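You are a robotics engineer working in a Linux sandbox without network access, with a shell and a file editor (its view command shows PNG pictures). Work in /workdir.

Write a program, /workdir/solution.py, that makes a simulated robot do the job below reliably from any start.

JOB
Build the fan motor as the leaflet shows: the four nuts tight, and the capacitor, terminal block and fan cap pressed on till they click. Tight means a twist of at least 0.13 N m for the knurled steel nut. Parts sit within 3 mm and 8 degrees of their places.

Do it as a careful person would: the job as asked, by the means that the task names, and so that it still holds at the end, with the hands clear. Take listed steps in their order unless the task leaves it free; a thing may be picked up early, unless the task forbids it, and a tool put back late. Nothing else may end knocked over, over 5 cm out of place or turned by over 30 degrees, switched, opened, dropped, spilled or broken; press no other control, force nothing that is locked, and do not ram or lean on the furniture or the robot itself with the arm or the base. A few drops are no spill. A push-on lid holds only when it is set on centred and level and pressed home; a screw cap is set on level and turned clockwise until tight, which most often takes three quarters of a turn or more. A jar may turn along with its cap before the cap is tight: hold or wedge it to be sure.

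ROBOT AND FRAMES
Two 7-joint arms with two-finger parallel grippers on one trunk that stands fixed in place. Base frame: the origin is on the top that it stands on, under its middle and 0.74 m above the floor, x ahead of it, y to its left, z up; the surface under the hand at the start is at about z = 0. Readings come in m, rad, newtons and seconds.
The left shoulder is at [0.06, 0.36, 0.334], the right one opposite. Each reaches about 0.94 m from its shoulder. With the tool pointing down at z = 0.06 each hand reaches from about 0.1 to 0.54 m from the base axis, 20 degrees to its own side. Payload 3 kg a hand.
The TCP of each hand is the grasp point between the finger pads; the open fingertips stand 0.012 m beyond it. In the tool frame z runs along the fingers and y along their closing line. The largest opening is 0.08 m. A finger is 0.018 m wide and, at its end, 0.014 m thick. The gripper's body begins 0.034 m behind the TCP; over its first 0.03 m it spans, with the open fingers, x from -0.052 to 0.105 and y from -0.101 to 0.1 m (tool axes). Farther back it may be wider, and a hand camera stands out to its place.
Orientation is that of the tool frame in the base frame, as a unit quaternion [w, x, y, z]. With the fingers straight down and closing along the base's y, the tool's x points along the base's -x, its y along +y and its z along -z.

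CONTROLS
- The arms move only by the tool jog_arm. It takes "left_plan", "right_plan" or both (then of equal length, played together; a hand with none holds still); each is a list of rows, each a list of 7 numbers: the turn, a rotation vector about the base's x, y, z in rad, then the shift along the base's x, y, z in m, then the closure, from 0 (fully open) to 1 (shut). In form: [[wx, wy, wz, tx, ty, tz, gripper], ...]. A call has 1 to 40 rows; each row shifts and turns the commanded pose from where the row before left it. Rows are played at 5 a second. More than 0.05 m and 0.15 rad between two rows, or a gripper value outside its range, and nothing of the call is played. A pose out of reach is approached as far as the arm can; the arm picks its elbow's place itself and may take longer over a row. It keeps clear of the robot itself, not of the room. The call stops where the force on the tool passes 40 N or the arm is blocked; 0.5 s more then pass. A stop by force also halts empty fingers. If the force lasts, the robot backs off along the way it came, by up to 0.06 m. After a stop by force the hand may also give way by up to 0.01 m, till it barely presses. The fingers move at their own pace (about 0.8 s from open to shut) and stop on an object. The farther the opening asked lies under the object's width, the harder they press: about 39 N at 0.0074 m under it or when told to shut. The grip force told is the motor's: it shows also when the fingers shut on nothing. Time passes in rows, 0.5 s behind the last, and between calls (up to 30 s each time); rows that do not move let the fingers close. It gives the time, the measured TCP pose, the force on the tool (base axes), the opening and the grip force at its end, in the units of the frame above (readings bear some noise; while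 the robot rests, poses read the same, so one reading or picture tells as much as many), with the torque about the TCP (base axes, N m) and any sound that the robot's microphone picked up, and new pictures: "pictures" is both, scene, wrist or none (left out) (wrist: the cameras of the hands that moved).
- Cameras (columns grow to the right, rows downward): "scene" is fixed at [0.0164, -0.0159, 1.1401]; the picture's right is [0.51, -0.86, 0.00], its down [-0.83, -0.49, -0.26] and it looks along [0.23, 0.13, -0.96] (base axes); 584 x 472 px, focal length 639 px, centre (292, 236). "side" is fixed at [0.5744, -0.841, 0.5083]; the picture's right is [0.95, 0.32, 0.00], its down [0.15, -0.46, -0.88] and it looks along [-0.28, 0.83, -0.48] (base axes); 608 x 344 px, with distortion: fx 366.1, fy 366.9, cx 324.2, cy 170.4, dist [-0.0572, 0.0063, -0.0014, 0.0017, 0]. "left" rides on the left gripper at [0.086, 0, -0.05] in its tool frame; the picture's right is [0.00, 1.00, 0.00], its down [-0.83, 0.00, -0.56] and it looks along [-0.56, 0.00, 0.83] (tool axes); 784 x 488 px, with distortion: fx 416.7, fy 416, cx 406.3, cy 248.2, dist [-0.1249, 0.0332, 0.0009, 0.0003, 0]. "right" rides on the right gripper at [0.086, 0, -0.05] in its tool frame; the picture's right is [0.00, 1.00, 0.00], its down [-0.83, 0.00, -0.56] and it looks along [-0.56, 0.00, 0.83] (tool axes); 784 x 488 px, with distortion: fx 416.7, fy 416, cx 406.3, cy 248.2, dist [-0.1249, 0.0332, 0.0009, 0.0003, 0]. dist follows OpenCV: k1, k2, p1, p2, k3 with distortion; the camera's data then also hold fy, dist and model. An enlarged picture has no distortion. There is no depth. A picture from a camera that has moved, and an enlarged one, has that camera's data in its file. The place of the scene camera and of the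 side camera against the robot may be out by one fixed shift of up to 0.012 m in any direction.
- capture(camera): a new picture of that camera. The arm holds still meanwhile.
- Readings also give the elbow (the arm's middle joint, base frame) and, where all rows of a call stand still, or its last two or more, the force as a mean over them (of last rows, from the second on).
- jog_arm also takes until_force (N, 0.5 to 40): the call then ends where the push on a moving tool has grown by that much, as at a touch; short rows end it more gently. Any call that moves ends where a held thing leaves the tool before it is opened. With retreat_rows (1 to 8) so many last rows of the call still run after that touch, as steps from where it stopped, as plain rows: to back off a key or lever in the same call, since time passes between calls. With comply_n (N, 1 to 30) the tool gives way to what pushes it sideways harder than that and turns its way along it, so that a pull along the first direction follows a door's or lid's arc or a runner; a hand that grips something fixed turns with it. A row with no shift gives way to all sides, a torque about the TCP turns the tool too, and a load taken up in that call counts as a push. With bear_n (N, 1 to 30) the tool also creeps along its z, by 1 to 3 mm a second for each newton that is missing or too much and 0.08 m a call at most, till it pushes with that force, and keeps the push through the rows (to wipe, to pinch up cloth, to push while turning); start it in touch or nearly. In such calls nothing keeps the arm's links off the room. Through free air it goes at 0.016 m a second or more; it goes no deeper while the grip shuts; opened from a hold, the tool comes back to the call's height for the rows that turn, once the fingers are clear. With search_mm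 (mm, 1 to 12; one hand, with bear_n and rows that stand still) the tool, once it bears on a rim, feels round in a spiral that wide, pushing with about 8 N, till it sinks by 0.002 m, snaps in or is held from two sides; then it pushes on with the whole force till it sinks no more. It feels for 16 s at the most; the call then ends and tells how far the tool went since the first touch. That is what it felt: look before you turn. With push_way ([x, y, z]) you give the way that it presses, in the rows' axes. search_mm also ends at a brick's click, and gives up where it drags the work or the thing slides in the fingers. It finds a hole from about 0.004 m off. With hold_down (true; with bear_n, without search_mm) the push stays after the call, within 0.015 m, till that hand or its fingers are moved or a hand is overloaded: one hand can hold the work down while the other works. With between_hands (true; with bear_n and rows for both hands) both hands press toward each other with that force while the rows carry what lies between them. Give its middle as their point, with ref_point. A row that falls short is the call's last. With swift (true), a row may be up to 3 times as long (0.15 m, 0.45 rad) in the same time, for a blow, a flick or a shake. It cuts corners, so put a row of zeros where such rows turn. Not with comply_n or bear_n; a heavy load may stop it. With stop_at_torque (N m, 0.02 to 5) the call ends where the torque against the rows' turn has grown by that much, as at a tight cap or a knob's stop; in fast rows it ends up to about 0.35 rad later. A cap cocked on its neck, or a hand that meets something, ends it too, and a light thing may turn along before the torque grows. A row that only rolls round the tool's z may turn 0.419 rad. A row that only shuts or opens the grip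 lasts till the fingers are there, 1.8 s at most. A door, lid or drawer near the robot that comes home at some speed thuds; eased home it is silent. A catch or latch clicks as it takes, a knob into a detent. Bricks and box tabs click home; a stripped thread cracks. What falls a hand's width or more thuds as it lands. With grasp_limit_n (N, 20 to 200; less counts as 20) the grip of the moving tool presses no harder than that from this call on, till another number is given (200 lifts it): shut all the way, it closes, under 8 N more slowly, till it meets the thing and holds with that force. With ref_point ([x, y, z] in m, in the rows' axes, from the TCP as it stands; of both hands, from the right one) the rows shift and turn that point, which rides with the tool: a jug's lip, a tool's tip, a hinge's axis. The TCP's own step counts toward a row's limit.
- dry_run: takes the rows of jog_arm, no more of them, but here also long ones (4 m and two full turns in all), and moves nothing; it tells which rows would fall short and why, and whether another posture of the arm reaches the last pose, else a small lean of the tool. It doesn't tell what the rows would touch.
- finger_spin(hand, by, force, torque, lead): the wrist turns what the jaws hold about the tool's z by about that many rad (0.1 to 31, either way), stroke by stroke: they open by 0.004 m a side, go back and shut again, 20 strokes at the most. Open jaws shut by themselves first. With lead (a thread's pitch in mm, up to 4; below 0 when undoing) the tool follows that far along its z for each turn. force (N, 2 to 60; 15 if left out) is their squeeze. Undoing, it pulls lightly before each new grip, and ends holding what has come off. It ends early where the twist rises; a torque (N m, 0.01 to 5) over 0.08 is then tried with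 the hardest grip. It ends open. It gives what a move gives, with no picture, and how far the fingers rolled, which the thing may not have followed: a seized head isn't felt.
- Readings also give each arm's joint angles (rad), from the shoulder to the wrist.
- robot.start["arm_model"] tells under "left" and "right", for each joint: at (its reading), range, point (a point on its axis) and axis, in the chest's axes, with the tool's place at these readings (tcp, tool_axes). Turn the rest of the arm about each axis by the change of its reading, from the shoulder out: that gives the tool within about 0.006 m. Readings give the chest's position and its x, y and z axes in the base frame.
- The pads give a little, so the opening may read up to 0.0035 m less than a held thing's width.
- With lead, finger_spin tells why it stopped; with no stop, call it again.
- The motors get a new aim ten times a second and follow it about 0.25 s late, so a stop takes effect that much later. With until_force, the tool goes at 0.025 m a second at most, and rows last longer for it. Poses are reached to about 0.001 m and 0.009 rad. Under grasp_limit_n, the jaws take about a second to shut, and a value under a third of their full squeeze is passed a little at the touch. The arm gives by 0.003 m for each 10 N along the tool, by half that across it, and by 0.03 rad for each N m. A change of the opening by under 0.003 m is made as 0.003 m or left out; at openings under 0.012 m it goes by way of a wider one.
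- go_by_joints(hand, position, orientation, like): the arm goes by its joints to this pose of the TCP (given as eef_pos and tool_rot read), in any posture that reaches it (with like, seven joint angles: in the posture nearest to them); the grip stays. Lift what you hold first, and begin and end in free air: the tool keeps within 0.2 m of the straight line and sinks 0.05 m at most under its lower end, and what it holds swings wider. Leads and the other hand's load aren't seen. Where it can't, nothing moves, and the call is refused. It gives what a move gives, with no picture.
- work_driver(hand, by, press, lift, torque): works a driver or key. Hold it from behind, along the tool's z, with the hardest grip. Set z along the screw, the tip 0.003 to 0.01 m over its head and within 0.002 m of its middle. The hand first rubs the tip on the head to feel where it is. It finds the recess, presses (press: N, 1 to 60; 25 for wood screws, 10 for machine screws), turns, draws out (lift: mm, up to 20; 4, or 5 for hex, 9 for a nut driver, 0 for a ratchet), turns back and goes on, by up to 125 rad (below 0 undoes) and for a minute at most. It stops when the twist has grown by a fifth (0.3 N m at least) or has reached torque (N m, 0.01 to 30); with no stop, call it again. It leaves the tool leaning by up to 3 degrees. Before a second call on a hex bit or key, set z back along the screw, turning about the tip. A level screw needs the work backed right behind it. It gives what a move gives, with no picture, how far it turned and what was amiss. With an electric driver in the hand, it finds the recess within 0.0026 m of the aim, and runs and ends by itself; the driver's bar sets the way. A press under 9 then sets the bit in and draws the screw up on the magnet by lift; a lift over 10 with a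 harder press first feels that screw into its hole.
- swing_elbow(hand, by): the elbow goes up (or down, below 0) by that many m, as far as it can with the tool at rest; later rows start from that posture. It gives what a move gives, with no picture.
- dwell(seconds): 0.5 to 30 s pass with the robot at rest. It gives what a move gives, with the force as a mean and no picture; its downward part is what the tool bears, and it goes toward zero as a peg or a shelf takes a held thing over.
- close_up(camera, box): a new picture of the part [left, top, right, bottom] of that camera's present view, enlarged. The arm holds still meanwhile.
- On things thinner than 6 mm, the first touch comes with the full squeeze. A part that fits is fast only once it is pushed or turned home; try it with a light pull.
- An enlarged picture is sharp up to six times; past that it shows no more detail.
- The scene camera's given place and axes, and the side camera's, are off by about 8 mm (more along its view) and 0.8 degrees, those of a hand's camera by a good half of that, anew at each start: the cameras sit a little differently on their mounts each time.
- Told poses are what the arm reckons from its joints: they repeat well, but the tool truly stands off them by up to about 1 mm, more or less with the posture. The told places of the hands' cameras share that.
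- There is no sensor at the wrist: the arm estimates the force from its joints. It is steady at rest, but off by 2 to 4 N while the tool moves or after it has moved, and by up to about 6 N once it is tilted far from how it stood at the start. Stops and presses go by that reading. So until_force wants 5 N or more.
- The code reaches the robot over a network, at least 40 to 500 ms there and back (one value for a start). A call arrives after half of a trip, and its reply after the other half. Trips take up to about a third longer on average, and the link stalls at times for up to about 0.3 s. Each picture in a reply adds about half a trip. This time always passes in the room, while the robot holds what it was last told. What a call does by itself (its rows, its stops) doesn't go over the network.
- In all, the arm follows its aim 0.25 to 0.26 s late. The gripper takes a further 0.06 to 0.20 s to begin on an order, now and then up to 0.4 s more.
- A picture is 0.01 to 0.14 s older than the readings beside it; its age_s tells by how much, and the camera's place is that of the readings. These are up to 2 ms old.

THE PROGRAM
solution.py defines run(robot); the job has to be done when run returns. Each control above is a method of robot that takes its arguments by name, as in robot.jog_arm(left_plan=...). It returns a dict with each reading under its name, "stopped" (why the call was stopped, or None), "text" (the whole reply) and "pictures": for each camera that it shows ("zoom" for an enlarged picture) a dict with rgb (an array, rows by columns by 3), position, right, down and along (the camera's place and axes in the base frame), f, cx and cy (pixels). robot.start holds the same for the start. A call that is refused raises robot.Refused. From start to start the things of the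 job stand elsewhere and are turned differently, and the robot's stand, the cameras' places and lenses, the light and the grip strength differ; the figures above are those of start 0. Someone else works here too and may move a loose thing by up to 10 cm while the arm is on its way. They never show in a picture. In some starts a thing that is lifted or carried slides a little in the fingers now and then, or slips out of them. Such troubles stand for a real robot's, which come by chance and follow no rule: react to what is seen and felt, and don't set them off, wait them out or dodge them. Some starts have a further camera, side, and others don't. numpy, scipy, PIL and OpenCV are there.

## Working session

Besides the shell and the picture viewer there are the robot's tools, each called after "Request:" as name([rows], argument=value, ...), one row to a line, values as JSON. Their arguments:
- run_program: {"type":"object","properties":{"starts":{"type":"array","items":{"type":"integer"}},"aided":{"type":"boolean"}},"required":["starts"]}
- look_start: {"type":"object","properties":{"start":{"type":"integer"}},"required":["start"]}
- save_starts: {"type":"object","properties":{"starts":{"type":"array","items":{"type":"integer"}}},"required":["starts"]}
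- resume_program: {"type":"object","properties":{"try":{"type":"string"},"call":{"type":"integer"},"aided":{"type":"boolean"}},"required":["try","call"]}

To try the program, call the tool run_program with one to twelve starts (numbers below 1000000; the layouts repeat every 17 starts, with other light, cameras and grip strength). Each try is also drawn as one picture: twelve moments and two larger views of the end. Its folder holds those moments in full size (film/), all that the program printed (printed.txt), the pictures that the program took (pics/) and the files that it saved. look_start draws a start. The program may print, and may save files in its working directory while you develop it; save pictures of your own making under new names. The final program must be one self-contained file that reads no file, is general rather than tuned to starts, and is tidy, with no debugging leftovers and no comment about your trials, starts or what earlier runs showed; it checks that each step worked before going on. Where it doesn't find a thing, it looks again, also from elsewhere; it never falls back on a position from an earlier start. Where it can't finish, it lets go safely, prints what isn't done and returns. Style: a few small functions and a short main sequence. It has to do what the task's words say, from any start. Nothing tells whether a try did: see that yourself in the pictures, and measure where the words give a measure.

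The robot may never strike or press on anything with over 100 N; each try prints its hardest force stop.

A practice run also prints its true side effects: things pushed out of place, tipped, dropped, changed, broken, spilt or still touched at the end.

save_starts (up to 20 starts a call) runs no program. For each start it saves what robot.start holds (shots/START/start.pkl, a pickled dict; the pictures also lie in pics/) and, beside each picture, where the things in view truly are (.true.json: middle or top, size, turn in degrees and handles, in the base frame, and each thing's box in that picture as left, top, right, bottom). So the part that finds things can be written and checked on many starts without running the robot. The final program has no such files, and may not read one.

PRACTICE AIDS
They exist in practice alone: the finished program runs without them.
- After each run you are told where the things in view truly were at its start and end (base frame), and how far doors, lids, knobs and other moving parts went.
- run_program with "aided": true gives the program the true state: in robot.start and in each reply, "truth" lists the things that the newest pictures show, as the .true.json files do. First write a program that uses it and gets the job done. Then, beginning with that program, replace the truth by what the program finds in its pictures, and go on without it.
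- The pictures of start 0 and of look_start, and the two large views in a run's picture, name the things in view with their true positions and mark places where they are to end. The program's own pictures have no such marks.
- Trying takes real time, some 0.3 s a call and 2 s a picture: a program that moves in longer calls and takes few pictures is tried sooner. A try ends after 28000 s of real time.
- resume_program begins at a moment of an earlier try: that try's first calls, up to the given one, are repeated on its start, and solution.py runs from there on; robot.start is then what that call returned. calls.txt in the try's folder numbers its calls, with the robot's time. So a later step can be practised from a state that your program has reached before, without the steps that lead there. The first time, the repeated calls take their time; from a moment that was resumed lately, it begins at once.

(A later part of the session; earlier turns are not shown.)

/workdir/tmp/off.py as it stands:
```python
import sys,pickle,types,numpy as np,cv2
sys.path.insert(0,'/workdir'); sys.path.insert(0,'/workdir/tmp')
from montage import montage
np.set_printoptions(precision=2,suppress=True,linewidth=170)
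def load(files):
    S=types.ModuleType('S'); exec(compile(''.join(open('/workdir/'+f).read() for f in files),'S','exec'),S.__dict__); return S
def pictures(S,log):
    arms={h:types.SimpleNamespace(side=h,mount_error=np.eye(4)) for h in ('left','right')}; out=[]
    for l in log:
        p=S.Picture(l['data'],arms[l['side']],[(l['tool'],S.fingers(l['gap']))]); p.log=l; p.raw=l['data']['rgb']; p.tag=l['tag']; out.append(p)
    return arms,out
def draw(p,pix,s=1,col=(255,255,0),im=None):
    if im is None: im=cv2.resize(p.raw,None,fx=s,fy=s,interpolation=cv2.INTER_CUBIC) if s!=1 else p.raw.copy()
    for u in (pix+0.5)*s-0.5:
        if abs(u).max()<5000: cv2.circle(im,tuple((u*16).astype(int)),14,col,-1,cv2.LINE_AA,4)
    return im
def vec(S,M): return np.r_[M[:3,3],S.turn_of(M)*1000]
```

```bash
cd /workdir && cat src/h_work.py
```

```text
# ---------------------------------------------------------------- picking up and setting down

LEANS = (0.2, -0.2, 0.35, -0.35, 0.5, -0.52, -0.6, 0.65, -0.68, 0.8, -0.8)   # of the hand; above 0 the camera rises
TIPPING = -0.52   # the lean with which a lying part is taken to be stood up


def hand_room(tool, opening, cloud):
    """How far the hand keeps from a cloud of points; 0 if it reaches into the table."""
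    boxes, points = fingers(opening) + HAND, apply(inv(tool), cloud)
    if min(apply(tool, box.corners)[:, 2].min() for box in boxes) < 0.5:
        return 0
    points = points[(abs(points - [25, 0, -55]) < [110, 135, 100]).all(axis=1)]
    return min(box.gap(points).min(initial=30) for box in boxes)


def ways_out(arm, tool, rise, slanting):
    """(cost, [top, above, clear]) ways from a tool pose: straight up till clear, on to above, and on to free air."""
    outward, ahead = (way / norm(way) for way in np.array([tool[:3, 3] - SHOULDER[arm.side], tool[:3, 0]]) * [1, 1, 0])
    legs = [(0, [shift(z=rise) @ tool] * 2, tool[:3, 2] / tool[2, 2] if tool[2, 2] < -0.64 else UP)]
    if slanting and abs(outward @ ahead) > 0.5:
        slant = UP + 0.8 * np.sign(outward @ ahead) * ahead
        legs.append((1, [shift(*(rise - 8) * slant + 8 * UP) @ tool, shift(z=8) @ tool], slant))
    for cost, (above, clear), back in legs:
        for z, out in itertools.product((210, 175, 140, 115), (0, 50)):
            if z > above[2, 3] - 20:
                top = shift(*out * outward + max(z - above[2, 3], 0) * back) @ above
                yield cost + (210 - z) / 70 + out / 80, [top, above, clear]


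def approaches(arm, tools, opening, cloud, rise, slanting=False):
    """(cost, [top, above, clear, tool]) paths to (cost, tool pose) choices; the roomier and higher, the cheaper."""
    choices, obstacles, costs = [], cKDTree(cloud), {}
    for cost, tool in tools:
        if len(postures(arm.side, tool, 0.06)):
            near = cloud[obstacles.query_ball_point(tool[:3, 3], 260)]
            for extra, (top, above, clear) in ways_out(arm, tool, rise, slanting):
                if id(above) not in costs:
                    room = min(hand_room(at, opening(tool), near) for at in (tool, 0.7 * tool + 0.3 * above, above))
                    sight = np.linspace(apply(above, MOUNT[:3, 3]), tool[:3, 3], 15)[:-3]
                    blind = obstacles.query(sight)[0].min() < 9
                    costs[id(above)] = 6 / room + 2 * blind if room > 0.5 else np.inf
                choices.append((cost + extra + costs[id(above)], [top, above, clear, tool]))
    return choices


def nearest(tools, tool):
    return min(tools, key=lambda other: norm(turn_of(other @ inv(tool))) + norm((other - tool)[:3, 3]) / 200)


def straight(tool):
    return about(tool[:3, 3], swing(tool[:3, 2], -UP)) @ tool


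def leaning(tool, lean):
    """A straight grip made to lean, the lower corners of the fingertips taking the place of their middles."""
    return tool @ shift(z=12) @ spin(y=lean) @ shift(9 * np.sign(lean), 0, -12)


def side_grip(part, along, lean):
    """A tool pose on a part that does not stand, the camera being on the side of one of the part's directions."""
    along = part.frame[:3, :3] @ along
    across = np.cross(UP, along) / norm(np.cross(UP, along))
    frame = shift(*part.middle)
    frame[:3, :3] = np.c_[along, across, np.cross(along, across)]
    points = apply(inv(frame), part.cloud)
    low, high = points.min(axis=0), points.max(axis=0)
    place = max(high[0] - 11, low[0] + 17) if lean == TIPPING else -8 * lean
    return frame @ shift(place, 0, max(max(low[2], -frame[2, 3]) + 17, high[2] - 18)) @ spin(y=-lean) @ spin(x=np.pi)


def grips(part):
    """The (cost, tool pose) of the ways to take a part."""
    if part.frame[2, 2] > 0.7:
        frame = part.frame if part.kind.facings else shift(*part.frame[:3, 3]) @ swing(UP, part.frame[:3, 2])
        tools = [frame @ shift(z=part.kind.grip) @ facing @ DOWN for facing in part.kind.facings or yaws(32)]
        return [(0, tool) for tool in tools] + [(2.5 + 2 * abs(lean), leaning(tool, lean))
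                                                for tool in tools for lean in LEANS]
    upward = part.face(part.frame[2, :3])
    first = UP if not upward[2] else np.array([1.0, 0, 0])
    sides = [first, -first, np.cross(first, upward), np.cross(upward, first)]
    return [(0 if lean == TIPPING and (side is first or upward[2]) else 6 + 2 * abs(lean) + (rank > 1),
             side_grip(part, side, lean)) for rank, side in enumerate(sides) for lean in (0, *LEANS)]


def width_at(part, in_hand):
    points = apply(in_hand, part.shape.cloud)
    return 2 * abs(points[(abs(points[:, 0]) < 10) & (points[:, 2] < 11.5), 1]).max(initial=0)


def opening_for(part, tool):
    return min(width_at(part, inv(tool) @ part.frame) + 16, FULL_OPENING)


def pick_choices(arm, part, plain):
    tools, cloud = [grip for grip in grips(part) if not (plain and grip[0])], arm.cell.obstacles(but=part)
    rise = 60 + max(part.cloud[:, 2].max() - tools[0][1][2, 3], 0)
    return approaches(arm, tools, lambda tool: opening_for(part, tool), cloud, rise, not plain and part.name != "rotor")


def refine(arm, part, pictures, reach):
    """Fits a part's pose to the earlier pictures and a new one."""
    pictures.append(look(arm, part.middle, part.shape.radius + reach))
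    frame, score = locate(part.shape, [part.frame], pictures, reach, (1.5, 1.5, 1.5, 0.06, 0.06, 0.06))
    if score > 0.3:
        part.frame = frame
    elif pictures[-1].clear_share(part.shape, frame) > 0.5 and likeness(pictures[-1], part.kind, frame) < 0.3:
        raise Trouble(f"the {part.name} is not where it was")
    if part.frame[2, 2] > np.cos(0.03):
        part.stand(UP)


def aim(arm, tools, planned, opening, part):
    """Of some tool poses the one that was planned for, provided that it is still near that and has room."""
    tool = nearest(tools, planned)
    if norm(turn_of(tool @ inv(planned))) > 0.25 or hand_room(tool, opening, arm.cell.obstacles(part)) <= 0:
        raise Trouble(f"the {part.name} needs another approach")
    return tool


def close_on(arm, part):
    """Grips a part; the fingers centre it and turn it square to their pads."""
    in_hand = inv(arm.tool) @ part.frame
    across, middle = in_hand[:3, :3] @ part.face(in_hand[1, :3]), apply(in_hand, part.shape.middle)
    in_hand = shift(y=-middle[1]) @ about(middle, swing(across, (0, 1, 0))) @ in_hand
    arm.grip(0, grasp_limit_n=40)
    if abs(arm.gap + 1 - width_at(part, in_hand)) > 4:
        raise Trouble(f"the fingers missed the {part.name}")
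    part.upward = UP if part.frame[2, 2] > -0.7 else part.face(np.cross(UP, arm.tool[:3, 1]) @ part.frame[:3, :3])
    part.in_hand, part.attempts, arm.load = in_hand, 0, part


def pick(arm, part, path):
    top, above, clear, planned = path
    above, clear = (shift(*(stop - planned)[:3, 3]) for stop in (above, clear))
    pictures = [look(arm, part.middle, part.shape.radius + 15)]
    if not recognise(part, pictures[0]):
        arm.cell.lose(part)
        raise Trouble(f"the {part.name} is gone from its place")
    arm.opening = opening_for(part, planned)
    arm.move(above @ aim(arm, [tool for _, tool in grips(part)], planned, arm.opening, part))
    refine(arm, part, pictures, 5)
    tool = aim(arm, [tool for _, tool in grips(part)], planned, arm.opening, part)
    if arm.slide(above @ tool, clear @ tool, tool, pace=5, until_force=8):
        arm.slide(shift(z=1.5) @ arm.tool, pace=2)
    if arm.distance(tool) > 8:
        raise Trouble(f"the fingers met something on the way to the {part.name}")
    refine(arm, part, pictures, 3)
    close_on(arm, part)
    arm.move(clear @ tool, above @ tool, pace=10)
    arm.move(top)


def check_load(arm):
    """Looks at the part in the hand, and takes note if it has slid."""
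    part = arm.load
    picture = look(arm, apply(arm.tool @ part.in_hand, part.shape.middle), part.shape.radius + 8)
    for swings in ([0], [0, *spaced(-1.2, 1.2, 0.08)]):
        frames = [arm.tool @ spin(y=swing) @ part.in_hand for swing in swings]
        frame, score = locate(part.shape, frames, [picture], 10, (1.5, 1.5, 1.5, 0.04, 0.04, 0.04))
        if score > 0.5:
            break
    if score < 0.35 and likeness(picture, part.kind, frame) < 0.45:
        raise Trouble(f"the {part.name} is not seen in the hand")
    seen = inv(arm.tool) @ frame
    if norm(apply(seen - part.in_hand, [(0, 0, 0), (0, 0, part.shape.height)]), axis=1).max() > 1.5:
        part.in_hand = seen
    part.in_hand[1, 3] = seen[1, 3]


def free_spots(cell):
    """A few flat places with room round them, near the middle of the table."""
    room = cKDTree(cell.obstacles()).query(cell.flat)[0]
    costs = norm(cell.flat - [240, -20, 3], axis=1) / 100 - np.minimum(room, 110) / 40
    spots = []
    for place in cell.flat[np.argsort(costs)]:
        if all(norm(place - other) > 70 for other in spots):
            spots.append(place)
    return spots[:4]


def resting_tools(part, place, upward):
    """The (cost, tool pose) with which a held part rests on a place, one of its directions up or nearly so."""
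    up, tools = part.in_hand[:3, :3] @ upward, []
    tilt = np.arctan2(up[0], -up[2])
    slacks = (0, 0.1, 0.2) if part.shape.height < 25 and tilt > 0.6 else (0,)
    for slack, yaw in itertools.product(slacks if abs(up[1]) < 0.3 else (), yaws(12)):
        tool = shift(*place[:2]) @ yaw @ spin(y=slack - tilt) @ spin(x=np.pi)
        tools.append((2 * slack, shift(z=-apply(tool @ part.in_hand, part.shape.cloud)[:, 2].min()) @ tool))
    return tools


def next_grip_cost(cell, part, tool, cloud):
    """How hard it is to take a part to stand it up, once it has been set down lying from a tool pose."""
    tipping = [(0, side_grip(Part(part.name, shift(z=1) @ tool @ part.in_hand), UP, TIPPING))]
    return min(15, *[arm.least_cost(approaches(arm, tipping, lambda _: 45, cloud, 60), cKDTree(cloud))
                     for arm in cell.arms])


def set_down(arm):
    """Puts the load on a free spot: stood up if the hand can tilt that far, else the way it was taken."""
    cell, part = arm.cell, arm.load
    cloud, spots = cell.obstacles(), free_spots(cell)
    for upward in (part.upward, part.face(part.frame[2, :3])):
        tools = [(cost + rank / 2 + (0 if upward[2] else next_grip_cost(cell, part, tool, cloud)), tool)
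                 for rank, place in enumerate(spots) for cost, tool in resting_tools(part, place, upward)]
        choices = approaches(arm, tools, lambda tool: arm.gap + 16, cloud, 50)
        if arm.least_cost(choices, cKDTree(cloud)) < np.inf:
            break
    top, above, _, planned = arm.reach(choices)
    arm.move(above)
    check_load(arm)
    tool = aim(arm, [tool for _, tool in resting_tools(part, planned[:3, 3], upward)], planned, arm.gap, part)
    arm.move(shift(z=12) @ tool, pace=15)
    arm.slide(shift(z=-2) @ tool, pace=1, until_force=6)
    arm.unload().stand(upward)
    arm.grip(arm.gap + 16)
    arm.move(above, pace=10)
    arm.opening = FULL_OPENING
    arm.move(top)


def withdraw(arm):
    """Gets the hand back into free air the way it came, letting go of what is stuck."""
    top, above, clear = (3 * (arm.path or [arm.tool]))[:3]
    for attempt in range(4):
        try:
            if attempt == 2 and arm.load and arm.distance(arm.cell.base.frame) < 160:
                arm.unload()
            if not arm.load:
                arm.grip(max(arm.gap + 6, arm.opening))
            rise = clear[2, 3] - arm.tool[2, 3]
            if rise < 2 or not arm.slide(shift(z=rise) @ arm.tool, pace=5, until_force=12):
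                arm.move(*[above][:int(arm.tool[2, 3] < above[2, 3] - 5)], top, pace=15)
                return arm.load or arm.grip(FULL_OPENING)
        except Trouble:
            continue


# ---------------------------------------------------------------- fitting

def seated(cell, step, in_hand):
    """The tool poses at which the hand stops with a part."""
    seat = cell.base.frame @ shift(z=step.short) @ step.seat
    return [seat @ turn @ inv(in_hand) for turn in yaws(KINDS[step.name].symmetry or 24)]


def seat_choices(arm, step, part, in_hand):
    tools = [(0, tool) for tool in seated(arm.cell, step, in_hand)]
    opening = width_at(part, in_hand) + 3
    return approaches(arm, tools, lambda tool: opening, arm.cell.obstacles(part), step.entry + 15)


def check_base(arm, pictures):
    """Fits the base's pose to the earlier pictures and a new one."""
    cell, first = arm.cell, not pictures
    pictures.append(look(arm, cell.base.middle - 20 * UP, 85))
    if not locate_base(cell, pictures, *((45, 0.36) if first else (6, 0))) and first:
        cell.lose(cell.base)
        raise Trouble("the base has been moved")


def lower(arm, step, tool):
    """Lowers the load into its place, feeling for the opening where it catches."""
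    def to_go():
        return arm.tool[2, 3] - tool[2, 3]

    arm.slide(shift(z=step.entry + 1) @ tool, shift(z=-1) @ tool, pace=2, until_force=7)
    for _ in range(4):
        stuck_at = max(step.slack, to_go() - 2)
        if to_go() > step.slack:
            arm.stay(3, bear_n=8, push_way=[0, 0, -1])
        if to_go() > stuck_at:
            arm.stay(2, bear_n=10, search_mm=3, push_way=[0, 0, -1])
        if not step.slack < to_go() <= stuck_at:
            break
        arm.slide(shift(z=-to_go() - 1) @ arm.tool, pace=2, until_force=7)
    if to_go() > step.slack:
        raise Trouble(f"the {step.name} does not go in")


def let_go(arm, step, play=4):
    part, seat = arm.unload(), arm.cell.base.frame @ step.seat
    part.frame, part.built = seat @ spin(z=np.arctan2(*(inv(seat) @ part.frame)[1::-1, 0])), True
    arm.cell.placed[step] = part
    arm.grip(arm.gap + play)


def press(arm, step):
    """Presses harder and harder till the part clicks."""
    for force in (12, 17, 22, 27, 30, None):
        if "snap" in arm.heard or "click" in arm.heard:
            return let_go(arm, step)
        if force:
            arm.stay(5, bear_n=force)
    raise Trouble(f"the {step.name} did not click")


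def stroke(arm, back, forth):
    """Rolls the open hand back round a nut, grips the nut and turns it clockwise, following it down."""
    def rolls(angle, closure):
        count = int(abs(angle) / 0.415) + 1
        return [[*map(float, arm.tool[:3, 2] * angle / count), 0, 0, 0, closure]] * count

    start, ajar = arm.tool, 1 - arm.opening / FULL_OPENING
    rows = [[0, 0, 0, 0, 0, -forth * PITCH / 2000 / np.pi, ajar]] + rolls(-back, ajar) + rolls(0, ajar) + rolls(0, 1)
    stopped = arm.command("jog_arm", **{f"{arm.side}_plan": rows + rolls(forth, 1) + rolls(0, ajar)})["stopped"]
    if stopped or arm.distance(start) > 5:
        raise Trouble(stopped or "the hand has left the nut")


def run_down(arm, angle):
    """Turns a nut by long, quick strokes, if the arm has room for them."""
    middle = SENSE[arm.side][6] * (arm.joints[6] - LIMITS[:, 6].mean())
    sweep = [arm.tool @ spin(z=roll - middle) for roll in (middle, 0, -2.2, 0, 2.2)]
    if len(arm.trace(arm.joints[None], 0, sweep, cKDTree(arm.cell.obstacles()))[0]):
        for back in [middle + 2.2] + [4.4] * (int(angle / 4.4) - 1):
            stroke(arm, back, 4.4)
        arm.move(arm.tool @ spin(z=-2.2))


def tighten(arm):
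    """Spins a nut on till the twist rises, and gives it a last turn with the hardest grip."""
    for _ in range(6):
        stopped = arm.command("finger_spin", hand=arm.side, by=10, force=35, torque=0.17, lead=PITCH)["stopped"]
        if stopped and "twist" in stopped:
            return stroke(arm, 0.8, 0.8)
        if stopped:
            raise Trouble(stopped)
    raise Trouble("the nut does not get tight")


def screw(arm, step):
    """Lets go of a nut on its stud, sets the hand straight over it and spins it down."""
    place = apply(arm.tool @ arm.load.in_hand, arm.load.kind.grip * UP)
    tool = shift(*place - arm.tool[:3, 3]) @ straight(arm.tool)
    let_go(arm, step, 8)
    if arm.distance(tool) > 1.2 or arm.tool[2, 2] > -np.cos(0.03):
        arm.slide(shift(z=3) @ tool, tool, pace=2)
    run_down(arm, 36)
    tighten(arm)


def proud(arm, part):
    """How far a built part is seen to stand over its place, its tilt counted in."""
    picture = look(arm, part.middle + 4 * UP, part.shape.radius + 10)
    doubt = (0.4, 0.4, 3, 0.04, 0.04, 0.04)
    frame, score = max((fit(part.shape, shift(z=z) @ part.frame, [picture], doubt, (12, 8, 5, 3, 2, 2))
                        for z in range(0, 13, 2)), key=lambda trial: trial[1])
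    change = inv(part.frame) @ frame
    return (score > 0.5) * (change[2, 3] + 15 * np.hypot(*change[:2, 2]))


def inspect(arm, step):
    """Leaves a part that has been put in place, and makes sure that it sits; one that has clicked does."""
    part = arm.cell.placed[step]
    arm.move(shift(z=max(part.shape.height - part.kind.grip, 0) + 45) @ arm.tool, pace=10)
    if step.finish is not press and proud(arm, part) > 3:
        raise Trouble(f"the {part.name} stands proud")
    arm.cell.done.append(step)
    arm.opening = FULL_OPENING
    arm.move(shift(z=max(arm.path[0][2, 3] - arm.tool[2, 3], 10)) @ arm.tool)


def mend(arm, step):
    """Goes back to a part that has been put in place: spins a nut on, pushes any other home with the fingertips."""
    cell, part = arm.cell, arm.cell.placed[step]
    rim = norm(part.shape.cloud[part.shape.cloud[:, 2] == part.shape.height, :2], axis=1).min()
    height, opening = (part.kind.grip, 26) if step.finish is screw else (part.shape.height + 12, 2 * rim + 1)
    tools = [(0, part.frame @ shift(z=height) @ facing @ DOWN) for facing in yaws(24)]
    _, above, _, planned = arm.reach(approaches(arm, tools, lambda _: opening, cell.obstacles(part), 60))
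    arm.opening = opening
    arm.move(above)
    check_base(arm, [])
    tool = shift(*(part.frame - planned)[:2, 3]) @ planned
    arm.move(shift(z=30) @ tool)
    arm.slide(tool, pace=3, until_force=8)
    if step.finish is screw:
        tighten(arm)


def install(arm, step):
    cell, part, pictures = arm.cell, arm.load, []
    part.attempts += 1
    planned = arm.reach(seat_choices(arm, step, part, part.in_hand))[-1]
    for last in (False, True):
        check_load(arm)
        check_base(arm, pictures)
        tool = aim(arm, seated(cell, step, part.in_hand), planned, arm.gap, part)
        if not last:
            arm.move(shift(z=step.entry + 8) @ tool)
    arm.heard = ""
    lower(arm, step, tool)
    step.finish(arm, step)


def pick_options(cell, step, plain):
    """(cost, arm, part, paths) of the ways to pick up a part for a step, counting in how well the arm can fit it."""
    options, obstacles = [], cKDTree(cell.obstacles())
    loose = [part for part in cell.named(step.name) if not part.built]
    for arm in cell.arms:
        in_hand = inv(shift(z=loose[0].kind.grip) @ [*loose[0].kind.facings, UPRIGHT][0] @ DOWN)
        fitting = min(arm.least_cost(seat_choices(arm, step, loose[0], in_hand), obstacles), 8)
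        for part in loose:
            choices = pick_choices(arm, part, plain)
            cost = arm.least_cost(choices, obstacles, 5 if plain else 40) + (part.frame[2, 2] > 0.7) * fitting
            options.append((cost + 0.4 * (arm is not cell.at_work), arm, part, choices))
    return sorted((option for option in options if option[0] < np.inf), key=lambda option: option[0])


def take_part(cell, step):
    """Picks up a part for a step, with a plain grip if that is easy."""
    for plain in (True, False):
        for _, arm, part, choices in pick_options(cell, step, plain):
            try:
                cell.call_on(arm)
                path = arm.reach(choices)
            except OutOfReach:
                continue
            return pick(arm, part, path)
    raise Trouble(f"the {step.name} is out of reach")


def advance(cell, step):
    """Takes a part, and fits it if it is held well for that; else sets it down to be taken anew."""
    if step in cell.placed:
        mend(cell.at_work, step)
        return inspect(cell.at_work, step)
    if not cell.at_work.load:
        take_part(cell, step)
    arm, part = cell.at_work, cell.at_work.load
    if (-part.in_hand[2, 2] < np.cos(0.85 if step.finish is let_go else 0.22) or part.attempts > 2
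            or arm.least_cost(seat_choices(arm, step, part, part.in_hand), cKDTree(cell.obstacles())) == np.inf):
        return set_down(arm)
    install(arm, step)
    inspect(arm, step)


def build(cell, step):
    """Carries out one step; where something goes amiss, the next attempt is made from another posture."""
    reason = f"the {step.name} could not be brought to its place"
    for arm in cell.arms:
        arm.shunned = []
    for _ in range(20):
        while cell.lost:
            find_again(cell, cell.lost.pop(0))
        try:
            advance(cell, step)
        except (Trouble, cell.robot.Refused) as trouble:
            reason = str(trouble)
            cell.at_work.shunned.append(cell.at_work.aimed)
            withdraw(cell.at_work)
        if step in cell.done:
            return
    raise Trouble(reason)


def stand_clear(cell):
    arm = cell.at_work or cell.arms[0]
    for action in [set_down] * bool(arm.load) + [withdraw, Arm.rest]:
        try:
            action(arm)
        except (Trouble, cell.robot.Refused) as trouble:
            print(f"While standing clear: {trouble}.")


# ---------------------------------------------------------------- the job

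@dataclass(eq=False)
class Step:
    name: str
    place: tuple               # of the part's bottom on the base
    entry: float               # how far over the hand's stop the part is still free
    finish: object = let_go
    short: float = 0           # how far short of the place the hand stops
    slack: float = 3           # how much higher it may stop, the finish or the part's weight doing the rest
    yaw: float = 0

    @property
    def seat(self):
        return shift(*self.place) @ spin(z=self.yaw)


STEPS = [
    Step("bearing", (*AXIS, 17), 7.5, short=8.5),
    Step("stator", (*AXIS, 18), 20),
    Step("rotor", (*AXIS, 15), 48),
    *[Step("sleeve", (*stud, 12), 70, slack=10) for stud in STUDS],
    Step("shield", (*AXIS, 68), 50, yaw=np.pi / 4),
    Step("bearing", (*AXIS, 79), 35.5, short=3.5),
    *[Step("nut", (*stud, 73), 5, screw, short=5, slack=1.5) for stud in STUDS],
    Step("block", (*HEADER, 14.8), 8, press, slack=5),
    Step("capacitor", (*SOCKET, 12), 12.5, press, slack=9),
    Step("fan", (*AXIS, 94), 25),
    Step("cap", (*AXIS, 109.5), 9, press, slack=4),
]


def run(robot):
    cell = Cell(robot)
    try:
        survey(cell)
        for step in STEPS:
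            build(cell, step)
        print("The fan motor is built.")
    except (Trouble, robot.Refused) as trouble:
        print(f"Stopped: {trouble}. Not fitted: {', '.join(step.name for step in STEPS if step not in cell.done)}.")
    stand_clear(cell)
```

```bash
cd /workdir && cat tmp/dev.py mk.sh tmp/ed.py tmp/f.py; ls
```

```text
# ================================================================ dev layer
import pickle,time,sys,traceback
np.set_printoptions(precision=2,suppress=True,linewidth=200)
def vec(M): return np.r_[M[:3,3],turn_of(M)*1000]
SPY=[]; LOG=[]; SUMMARY=[]; OVERLAYS=True
def log(*a):
    if not LOG: LOG.append(open('log.txt','w'))
    print(f'[{SPY[0].n} {SPY[0].time:.0f}s cpu{time.process_time():.0f} w{time.time()-SPY[0].t0:.0f}]' if SPY else '',*[round(float(x),2) if isinstance(x,(float,np.floating)) else x for x in a],file=LOG[0],flush=True)
class Spy:
    def __init__(s,robot): s.robot=robot; s.start=robot.start; s.Refused=robot.Refused; s.n=0; s.time=0; s.last={}; s.truth=[]; s.t0=time.time(); SPY[:]=[s]
    def __getattr__(s,name):
        def call(**k):
            s.n+=1
            try: r=getattr(s.robot,name)(**k)
            except s.Refused as e: log('   > REFUSED',name,str(e)[:200]); raise
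            s.time=r.get('time_s',s.time); s.truth=r.get('truth') or []
            if name!='close_up':
                s.last=r; opts={a:b for a,b in k.items() if a in('until_force','bear_n','search_mm','by','force','torque')}
                for l in r['text'].split('\n'):
                    if l and not l.startswith(('time_s','left_','right_','chest','stops so','left joints allow','right joints allow','pictures','head','hardest')): log('   >',name,opts or '',l[:330].split('the force on the tool changed')[0])
            return r
        return call
def overlay(p,items,name=''):
    if not OVERLAYS: return
    im=np.ascontiguousarray(p.rgb.clip(0,255).astype(np.uint8))
    for shape,frame in items:
        for u in p.outline(shape,frame)[1]:
            if abs(u).max()<5000: cv2.circle(im,tuple((u*16).astype(int)),16,(255,255,0),-1,cv2.LINE_AA,4)
    cv2.imwrite(f'o{SPY[0].n:03d}{name}.jpg',im[...,::-1],[1,80])
def name_of(shape): return next((n for n,k in KINDS.items() if k.shape is shape),'base')
def after(name,hook=None,before=None):
    f=globals()[name]
    def g(*a,**k):
        token=before(*a,**k) if before else None
        r=f(*a,**k)
        if hook: hook(r,token,*a,**k)
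        return r
    globals()[name]=g
def force(arm): return np.array(SPY[0].last.get(arm.side+'_wrist_force',[0,0,0]))
def true_error(n,middle):
    try:
        T=SPY[0].truth; T=T.get('things',[]) if isinstance(T,dict) else T
        c=[(np.array(t['centre'])*1000,t.get('tilt')) for t in T if 'centre' in t and t['name'].split()[-1].startswith(n[:4])]
        c,tilt=min(c,key=lambda c:norm(c[0]-middle)); return f'ERR{(middle-c).round(1)}t{tilt}'
    except Exception: return ''
def h_locate(r,t,shape,frames,pictures,reach,doubt):
    p=pictures[-1]; n=name_of(shape); who=sys._getframe(3 if n=='base' else 2).f_code.co_name; near=frames[0]
    if who=='recognise': LAST[:]=[p]; SCORES.append(round(r[1]+likeness(p,KINDS[n],r[0]),2)); return
    log('  see',who,n,'fit',r[1],'like',likeness(p,KINDS[n],r[0]),'clear',p.clear_share(KINDS[n].shape,r[0]),vec(r[0]),*(['d',(apply(r[0]-near,shape.middle))] if near is not None else []),true_error(n,apply(r[0],shape.middle)))
    overlay(p,[(shape,r[0])],'_'+n)
LAST=[]; SCORES=[]
after('locate',h_locate)
def h_rec(r,t,part,p):
    log('  see recognise',part.name,'fit 0 like',likeness(p,part.kind,part.frame),'clear',p.clear_share(part.shape,part.frame),vec(part.frame),true_error(part.name,part.middle),SCORES); SCORES.clear(); overlay(p,[(part.shape,part.frame)],'_'+part.name)
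after('recognise',h_rec)
after('stroke',lambda r,t,arm,b,f: log('     stroke',b,arm.tool[:3,3],force(arm),'gap',arm.gap,arm.joints))
def h_load(r,t,arm): log('  held',arm.load.name,'gap',arm.gap,vec(inv(DOWN)@t),'change',vec(arm.load.in_hand@inv(t)))
after('check_load',h_load,lambda arm:arm.load.in_hand.copy())
after('close_on',lambda r,t,arm,part: log('  gripped',part.name,arm.gap,'want',width_at(part,part.in_hand),'N',SPY[0].last.get(arm.side+'_grasp_force'),force(arm)))
after('pick',before=lambda arm,part,path: log('PICK',arm.side,part.name,part.middle,'top',path[0][:3,3],'tool',vec(path[-1]),'slant',(path[1]-path[2])[:3,3],arm.joints))
after('set_down',lambda r,t,arm: log('  set down',t.middle,t.frame[2,:3]),lambda arm:(log('SET',arm.side),arm.load)[1])
after('install',before=lambda arm,step: log('INSTALL',arm.side,step.name,step.place))
after('lower',lambda r,t,arm,step,tool: log('  lowered',(arm.tool-tool)[:3,3],force(arm),arm.joints,repr(arm.heard)))
after('let_go',lambda r,t,arm,step,play=4: log('  let go',arm.gap,force(arm),repr(arm.heard)))
for s_ in STEPS:
    if s_.finish.__name__=='let_go': s_.finish=let_go
after('calibrate',lambda r,t,arm: log('CAL',arm.side,arm.calibrated,vec(arm.mount_error),vec(arm.cell.base.frame)))
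after('candidates',lambda r,t,cell,name,*a: log('  cand',name,*[f'{s:.2f}@{apply(f,KINDS[name].shape.middle).round()}' for s,f in r[:6]]))
after('find_again',before=lambda cell,part: log('FIND',part.name,part.middle))
after('find_leaflet',lambda r,t,p: log('leaflet',None if r is None else vec(r)))
after('mend',before=lambda arm,step:(log('MEND',step.name),SUMMARY.append(f'{SPY[0].n}: mend {step.name}')))
after('view',lambda r,t,arm,centre,*a,**k: r or log('  no view',arm.side,centre))
_fit=fit
def proud(arm,part,_proud=proud):
    global fit
    seen=[]
    def fit(*a): r=_fit(*a); seen.append((r[1],r[0],a[2][0])); return r
    try: h=_proud(arm,part)
    finally: fit=_fit
    s,f,p=max(seen,key=lambda x:x[0]); log('  proud',part.name,h,'fit',s,'like',likeness(p,part.kind,f),'clear',p.clear_share(part.shape,f),vec(inv(part.frame)@f),true_error(part.name,part.middle)); overlay(p,[(part.shape,f)],'_built_'+part.name)
    return h
def _trouble(self,*a):
    Exception.__init__(self,*a); log('TROUBLE',*a,'in',*[f.name for f in traceback.extract_stack()[-6:-1] if f.name!='g'])
    if not isinstance(self,OutOfReach): SUMMARY.append(f'{SPY[0].n}: {str(a[0])[:60]}')
Trouble.__init__=_trouble
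def _cmd(self,control,_c=Arm.command,**k):
    r=_c(self,control,**k)
    if 'bear_n' in k or control=='finger_spin' or ('until_force' in k and r['stopped']): log('     at',self.tool[:3,3],force(self),r.get(self.side+'_moment'),'gap',self.gap)
    return r
Arm.command=_cmd
def save_state(cell,step):
    st=dict(parts=[(p.name,p.frame,p.built) for p in cell.parts],room=cell.room.astype(np.float32),flat=cell.flat,done=len(cell.done),at_work=cell.at_work.side,
            arms={a.side:(a.told_mount,a.mount_error,a.parked) for a in cell.arms})
    if cell.done: st['room']=None
    pickle.dump(st,open(f'state{SPY[0].n:03d}_{len(cell.done)}{step.name}.pkl','wb')); log('STEP',len(cell.done),step.name)
after('build',before=save_state)
RESUME=None
def resumed(robot):
    import glob,os
    global unfold
    st=pickle.load(open(RESUME,'rb')); SPY[0].n=int(RESUME.split('state')[-1][:3])
    def unfold(r): return r.jog_arm(left_plan=[[0]*7],right_plan=[[0]*7],pictures='wrist')
    cell=_Cell(robot); cell.room=pickle.load(open(glob.glob(os.path.dirname(RESUME)+'/state*_0bearing.pkl')[0],'rb'))['room'].astype(float)
    cell.flat,cell.unseen,cell.done=st['flat'],np.zeros((0,3)),STEPS[:st['done']]
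    for k,f,b in st['parts']: p=Part(k,f); p.built=b; cell.parts.append(p)
    for a in cell.arms:
        a.told_mount,a.mount_error,a.parked=st['arms'][a.side]; a.calibrated=True
        if a.side==st['at_work']: cell.at_work=a
    return cell
_run,_Cell=run,Cell
def run(robot):
    global Cell,survey,build
    if RESUME:
        Cell=resumed; survey=lambda cell:None; b=build; build=lambda cell,step: step in cell.done or b(cell,step)
    try: _run(Spy(robot))
    except Exception: log(traceback.format_exc()); print(traceback.format_exc()[-700:])
    print('calls',SPY[0].n,'cpu',round(time.process_time()),'|','; '.join(SUMMARY)[:900])
#!/bin/bash
# dev build: sources + dev helpers + given experiment
cd /workdir; cat src/*.py tmp/dev.py "$@" > solution.py; python3 -m py_compile solution.py
def sub(f,a,b):
    s=open(f).read(); assert s.count(a)==1,(f,a[:50],s.count(a)); open(f,'w').write(s.replace(a,b))
def swap(f,start,end,b):
    s=open(f).read(); i=s.index(start); j=s.index(end,i+1); open(f,'w').write(s[:i]+b+s[j:])
import sys,os; sys.path.insert(0,'/workdir/tmp')
from off import *
from fake import Fake
import lay,time
os.chdir('/workdir')
for st in map(int,sys.argv[1:]):
    S=load(['src/'+f for f in sorted(os.listdir('src'))]+['tmp/dev.py'])
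    r=Fake(S,st); F=pickle.load(open(f'tmp/found{st}.pkl','rb')); os.makedirs(f'/tmp/fake{st}',exist_ok=True); S.LOG.append(open(f'/tmp/fake{st}/log.txt','w'))
    S.OVERLAYS=False; S.locate=lambda shape,frames,*a: (frames[0],1.0); S.recognise=lambda *a: True; S.proud=lambda *a: 0; S.pickle=types.SimpleNamespace(dump=lambda *a:0); S.open=lambda *a:None
    def survey(cell):
        r.cell=cell; cell.room=S.room_cloud()
        S.tour(cell,*S.TOURS[0]); cell.room=F['room']
        cell.parts=[S.Part(n,f) for n,f in F['parts']]; cell.flat=np.array(F['flat']); cell.unseen=np.zeros((0,3))
        for p in cell.parts:
            if p.frame[2,2]>.99: p.stand(S.UP)
        K=int(os.environ.get('FROM',0))
        for step in S.STEPS[:K]:
            p=[p for p in cell.named(step.name) if not p.built][0]; p.frame=cell.base.frame@step.seat; p.built=True; cell.done.append(step)
    S.survey=survey
    S.build=lambda cell,step,b=S.build: step in cell.done or (len(cell.done)<int(os.environ.get('TO',99)) and b(cell,step))
    def close_on(arm,part,f=S.close_on): r.width=S.width_at(part,S.inv(arm.tool)@part.frame)/1000; f(arm,part)
    S.close_on=close_on
    t=time.time(); print(st,end=' '); S.run(r); print('   hops',r.hops,'%.0fs'%(time.time()-t),flush=True)
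__pycache__
ba.py
ba2.py
ba3.py
cam.py
ef.py
kin.py
lib0.py
mk.sh
montage.py
pics
runs
shots
solution.py
src
start0
tmp
```

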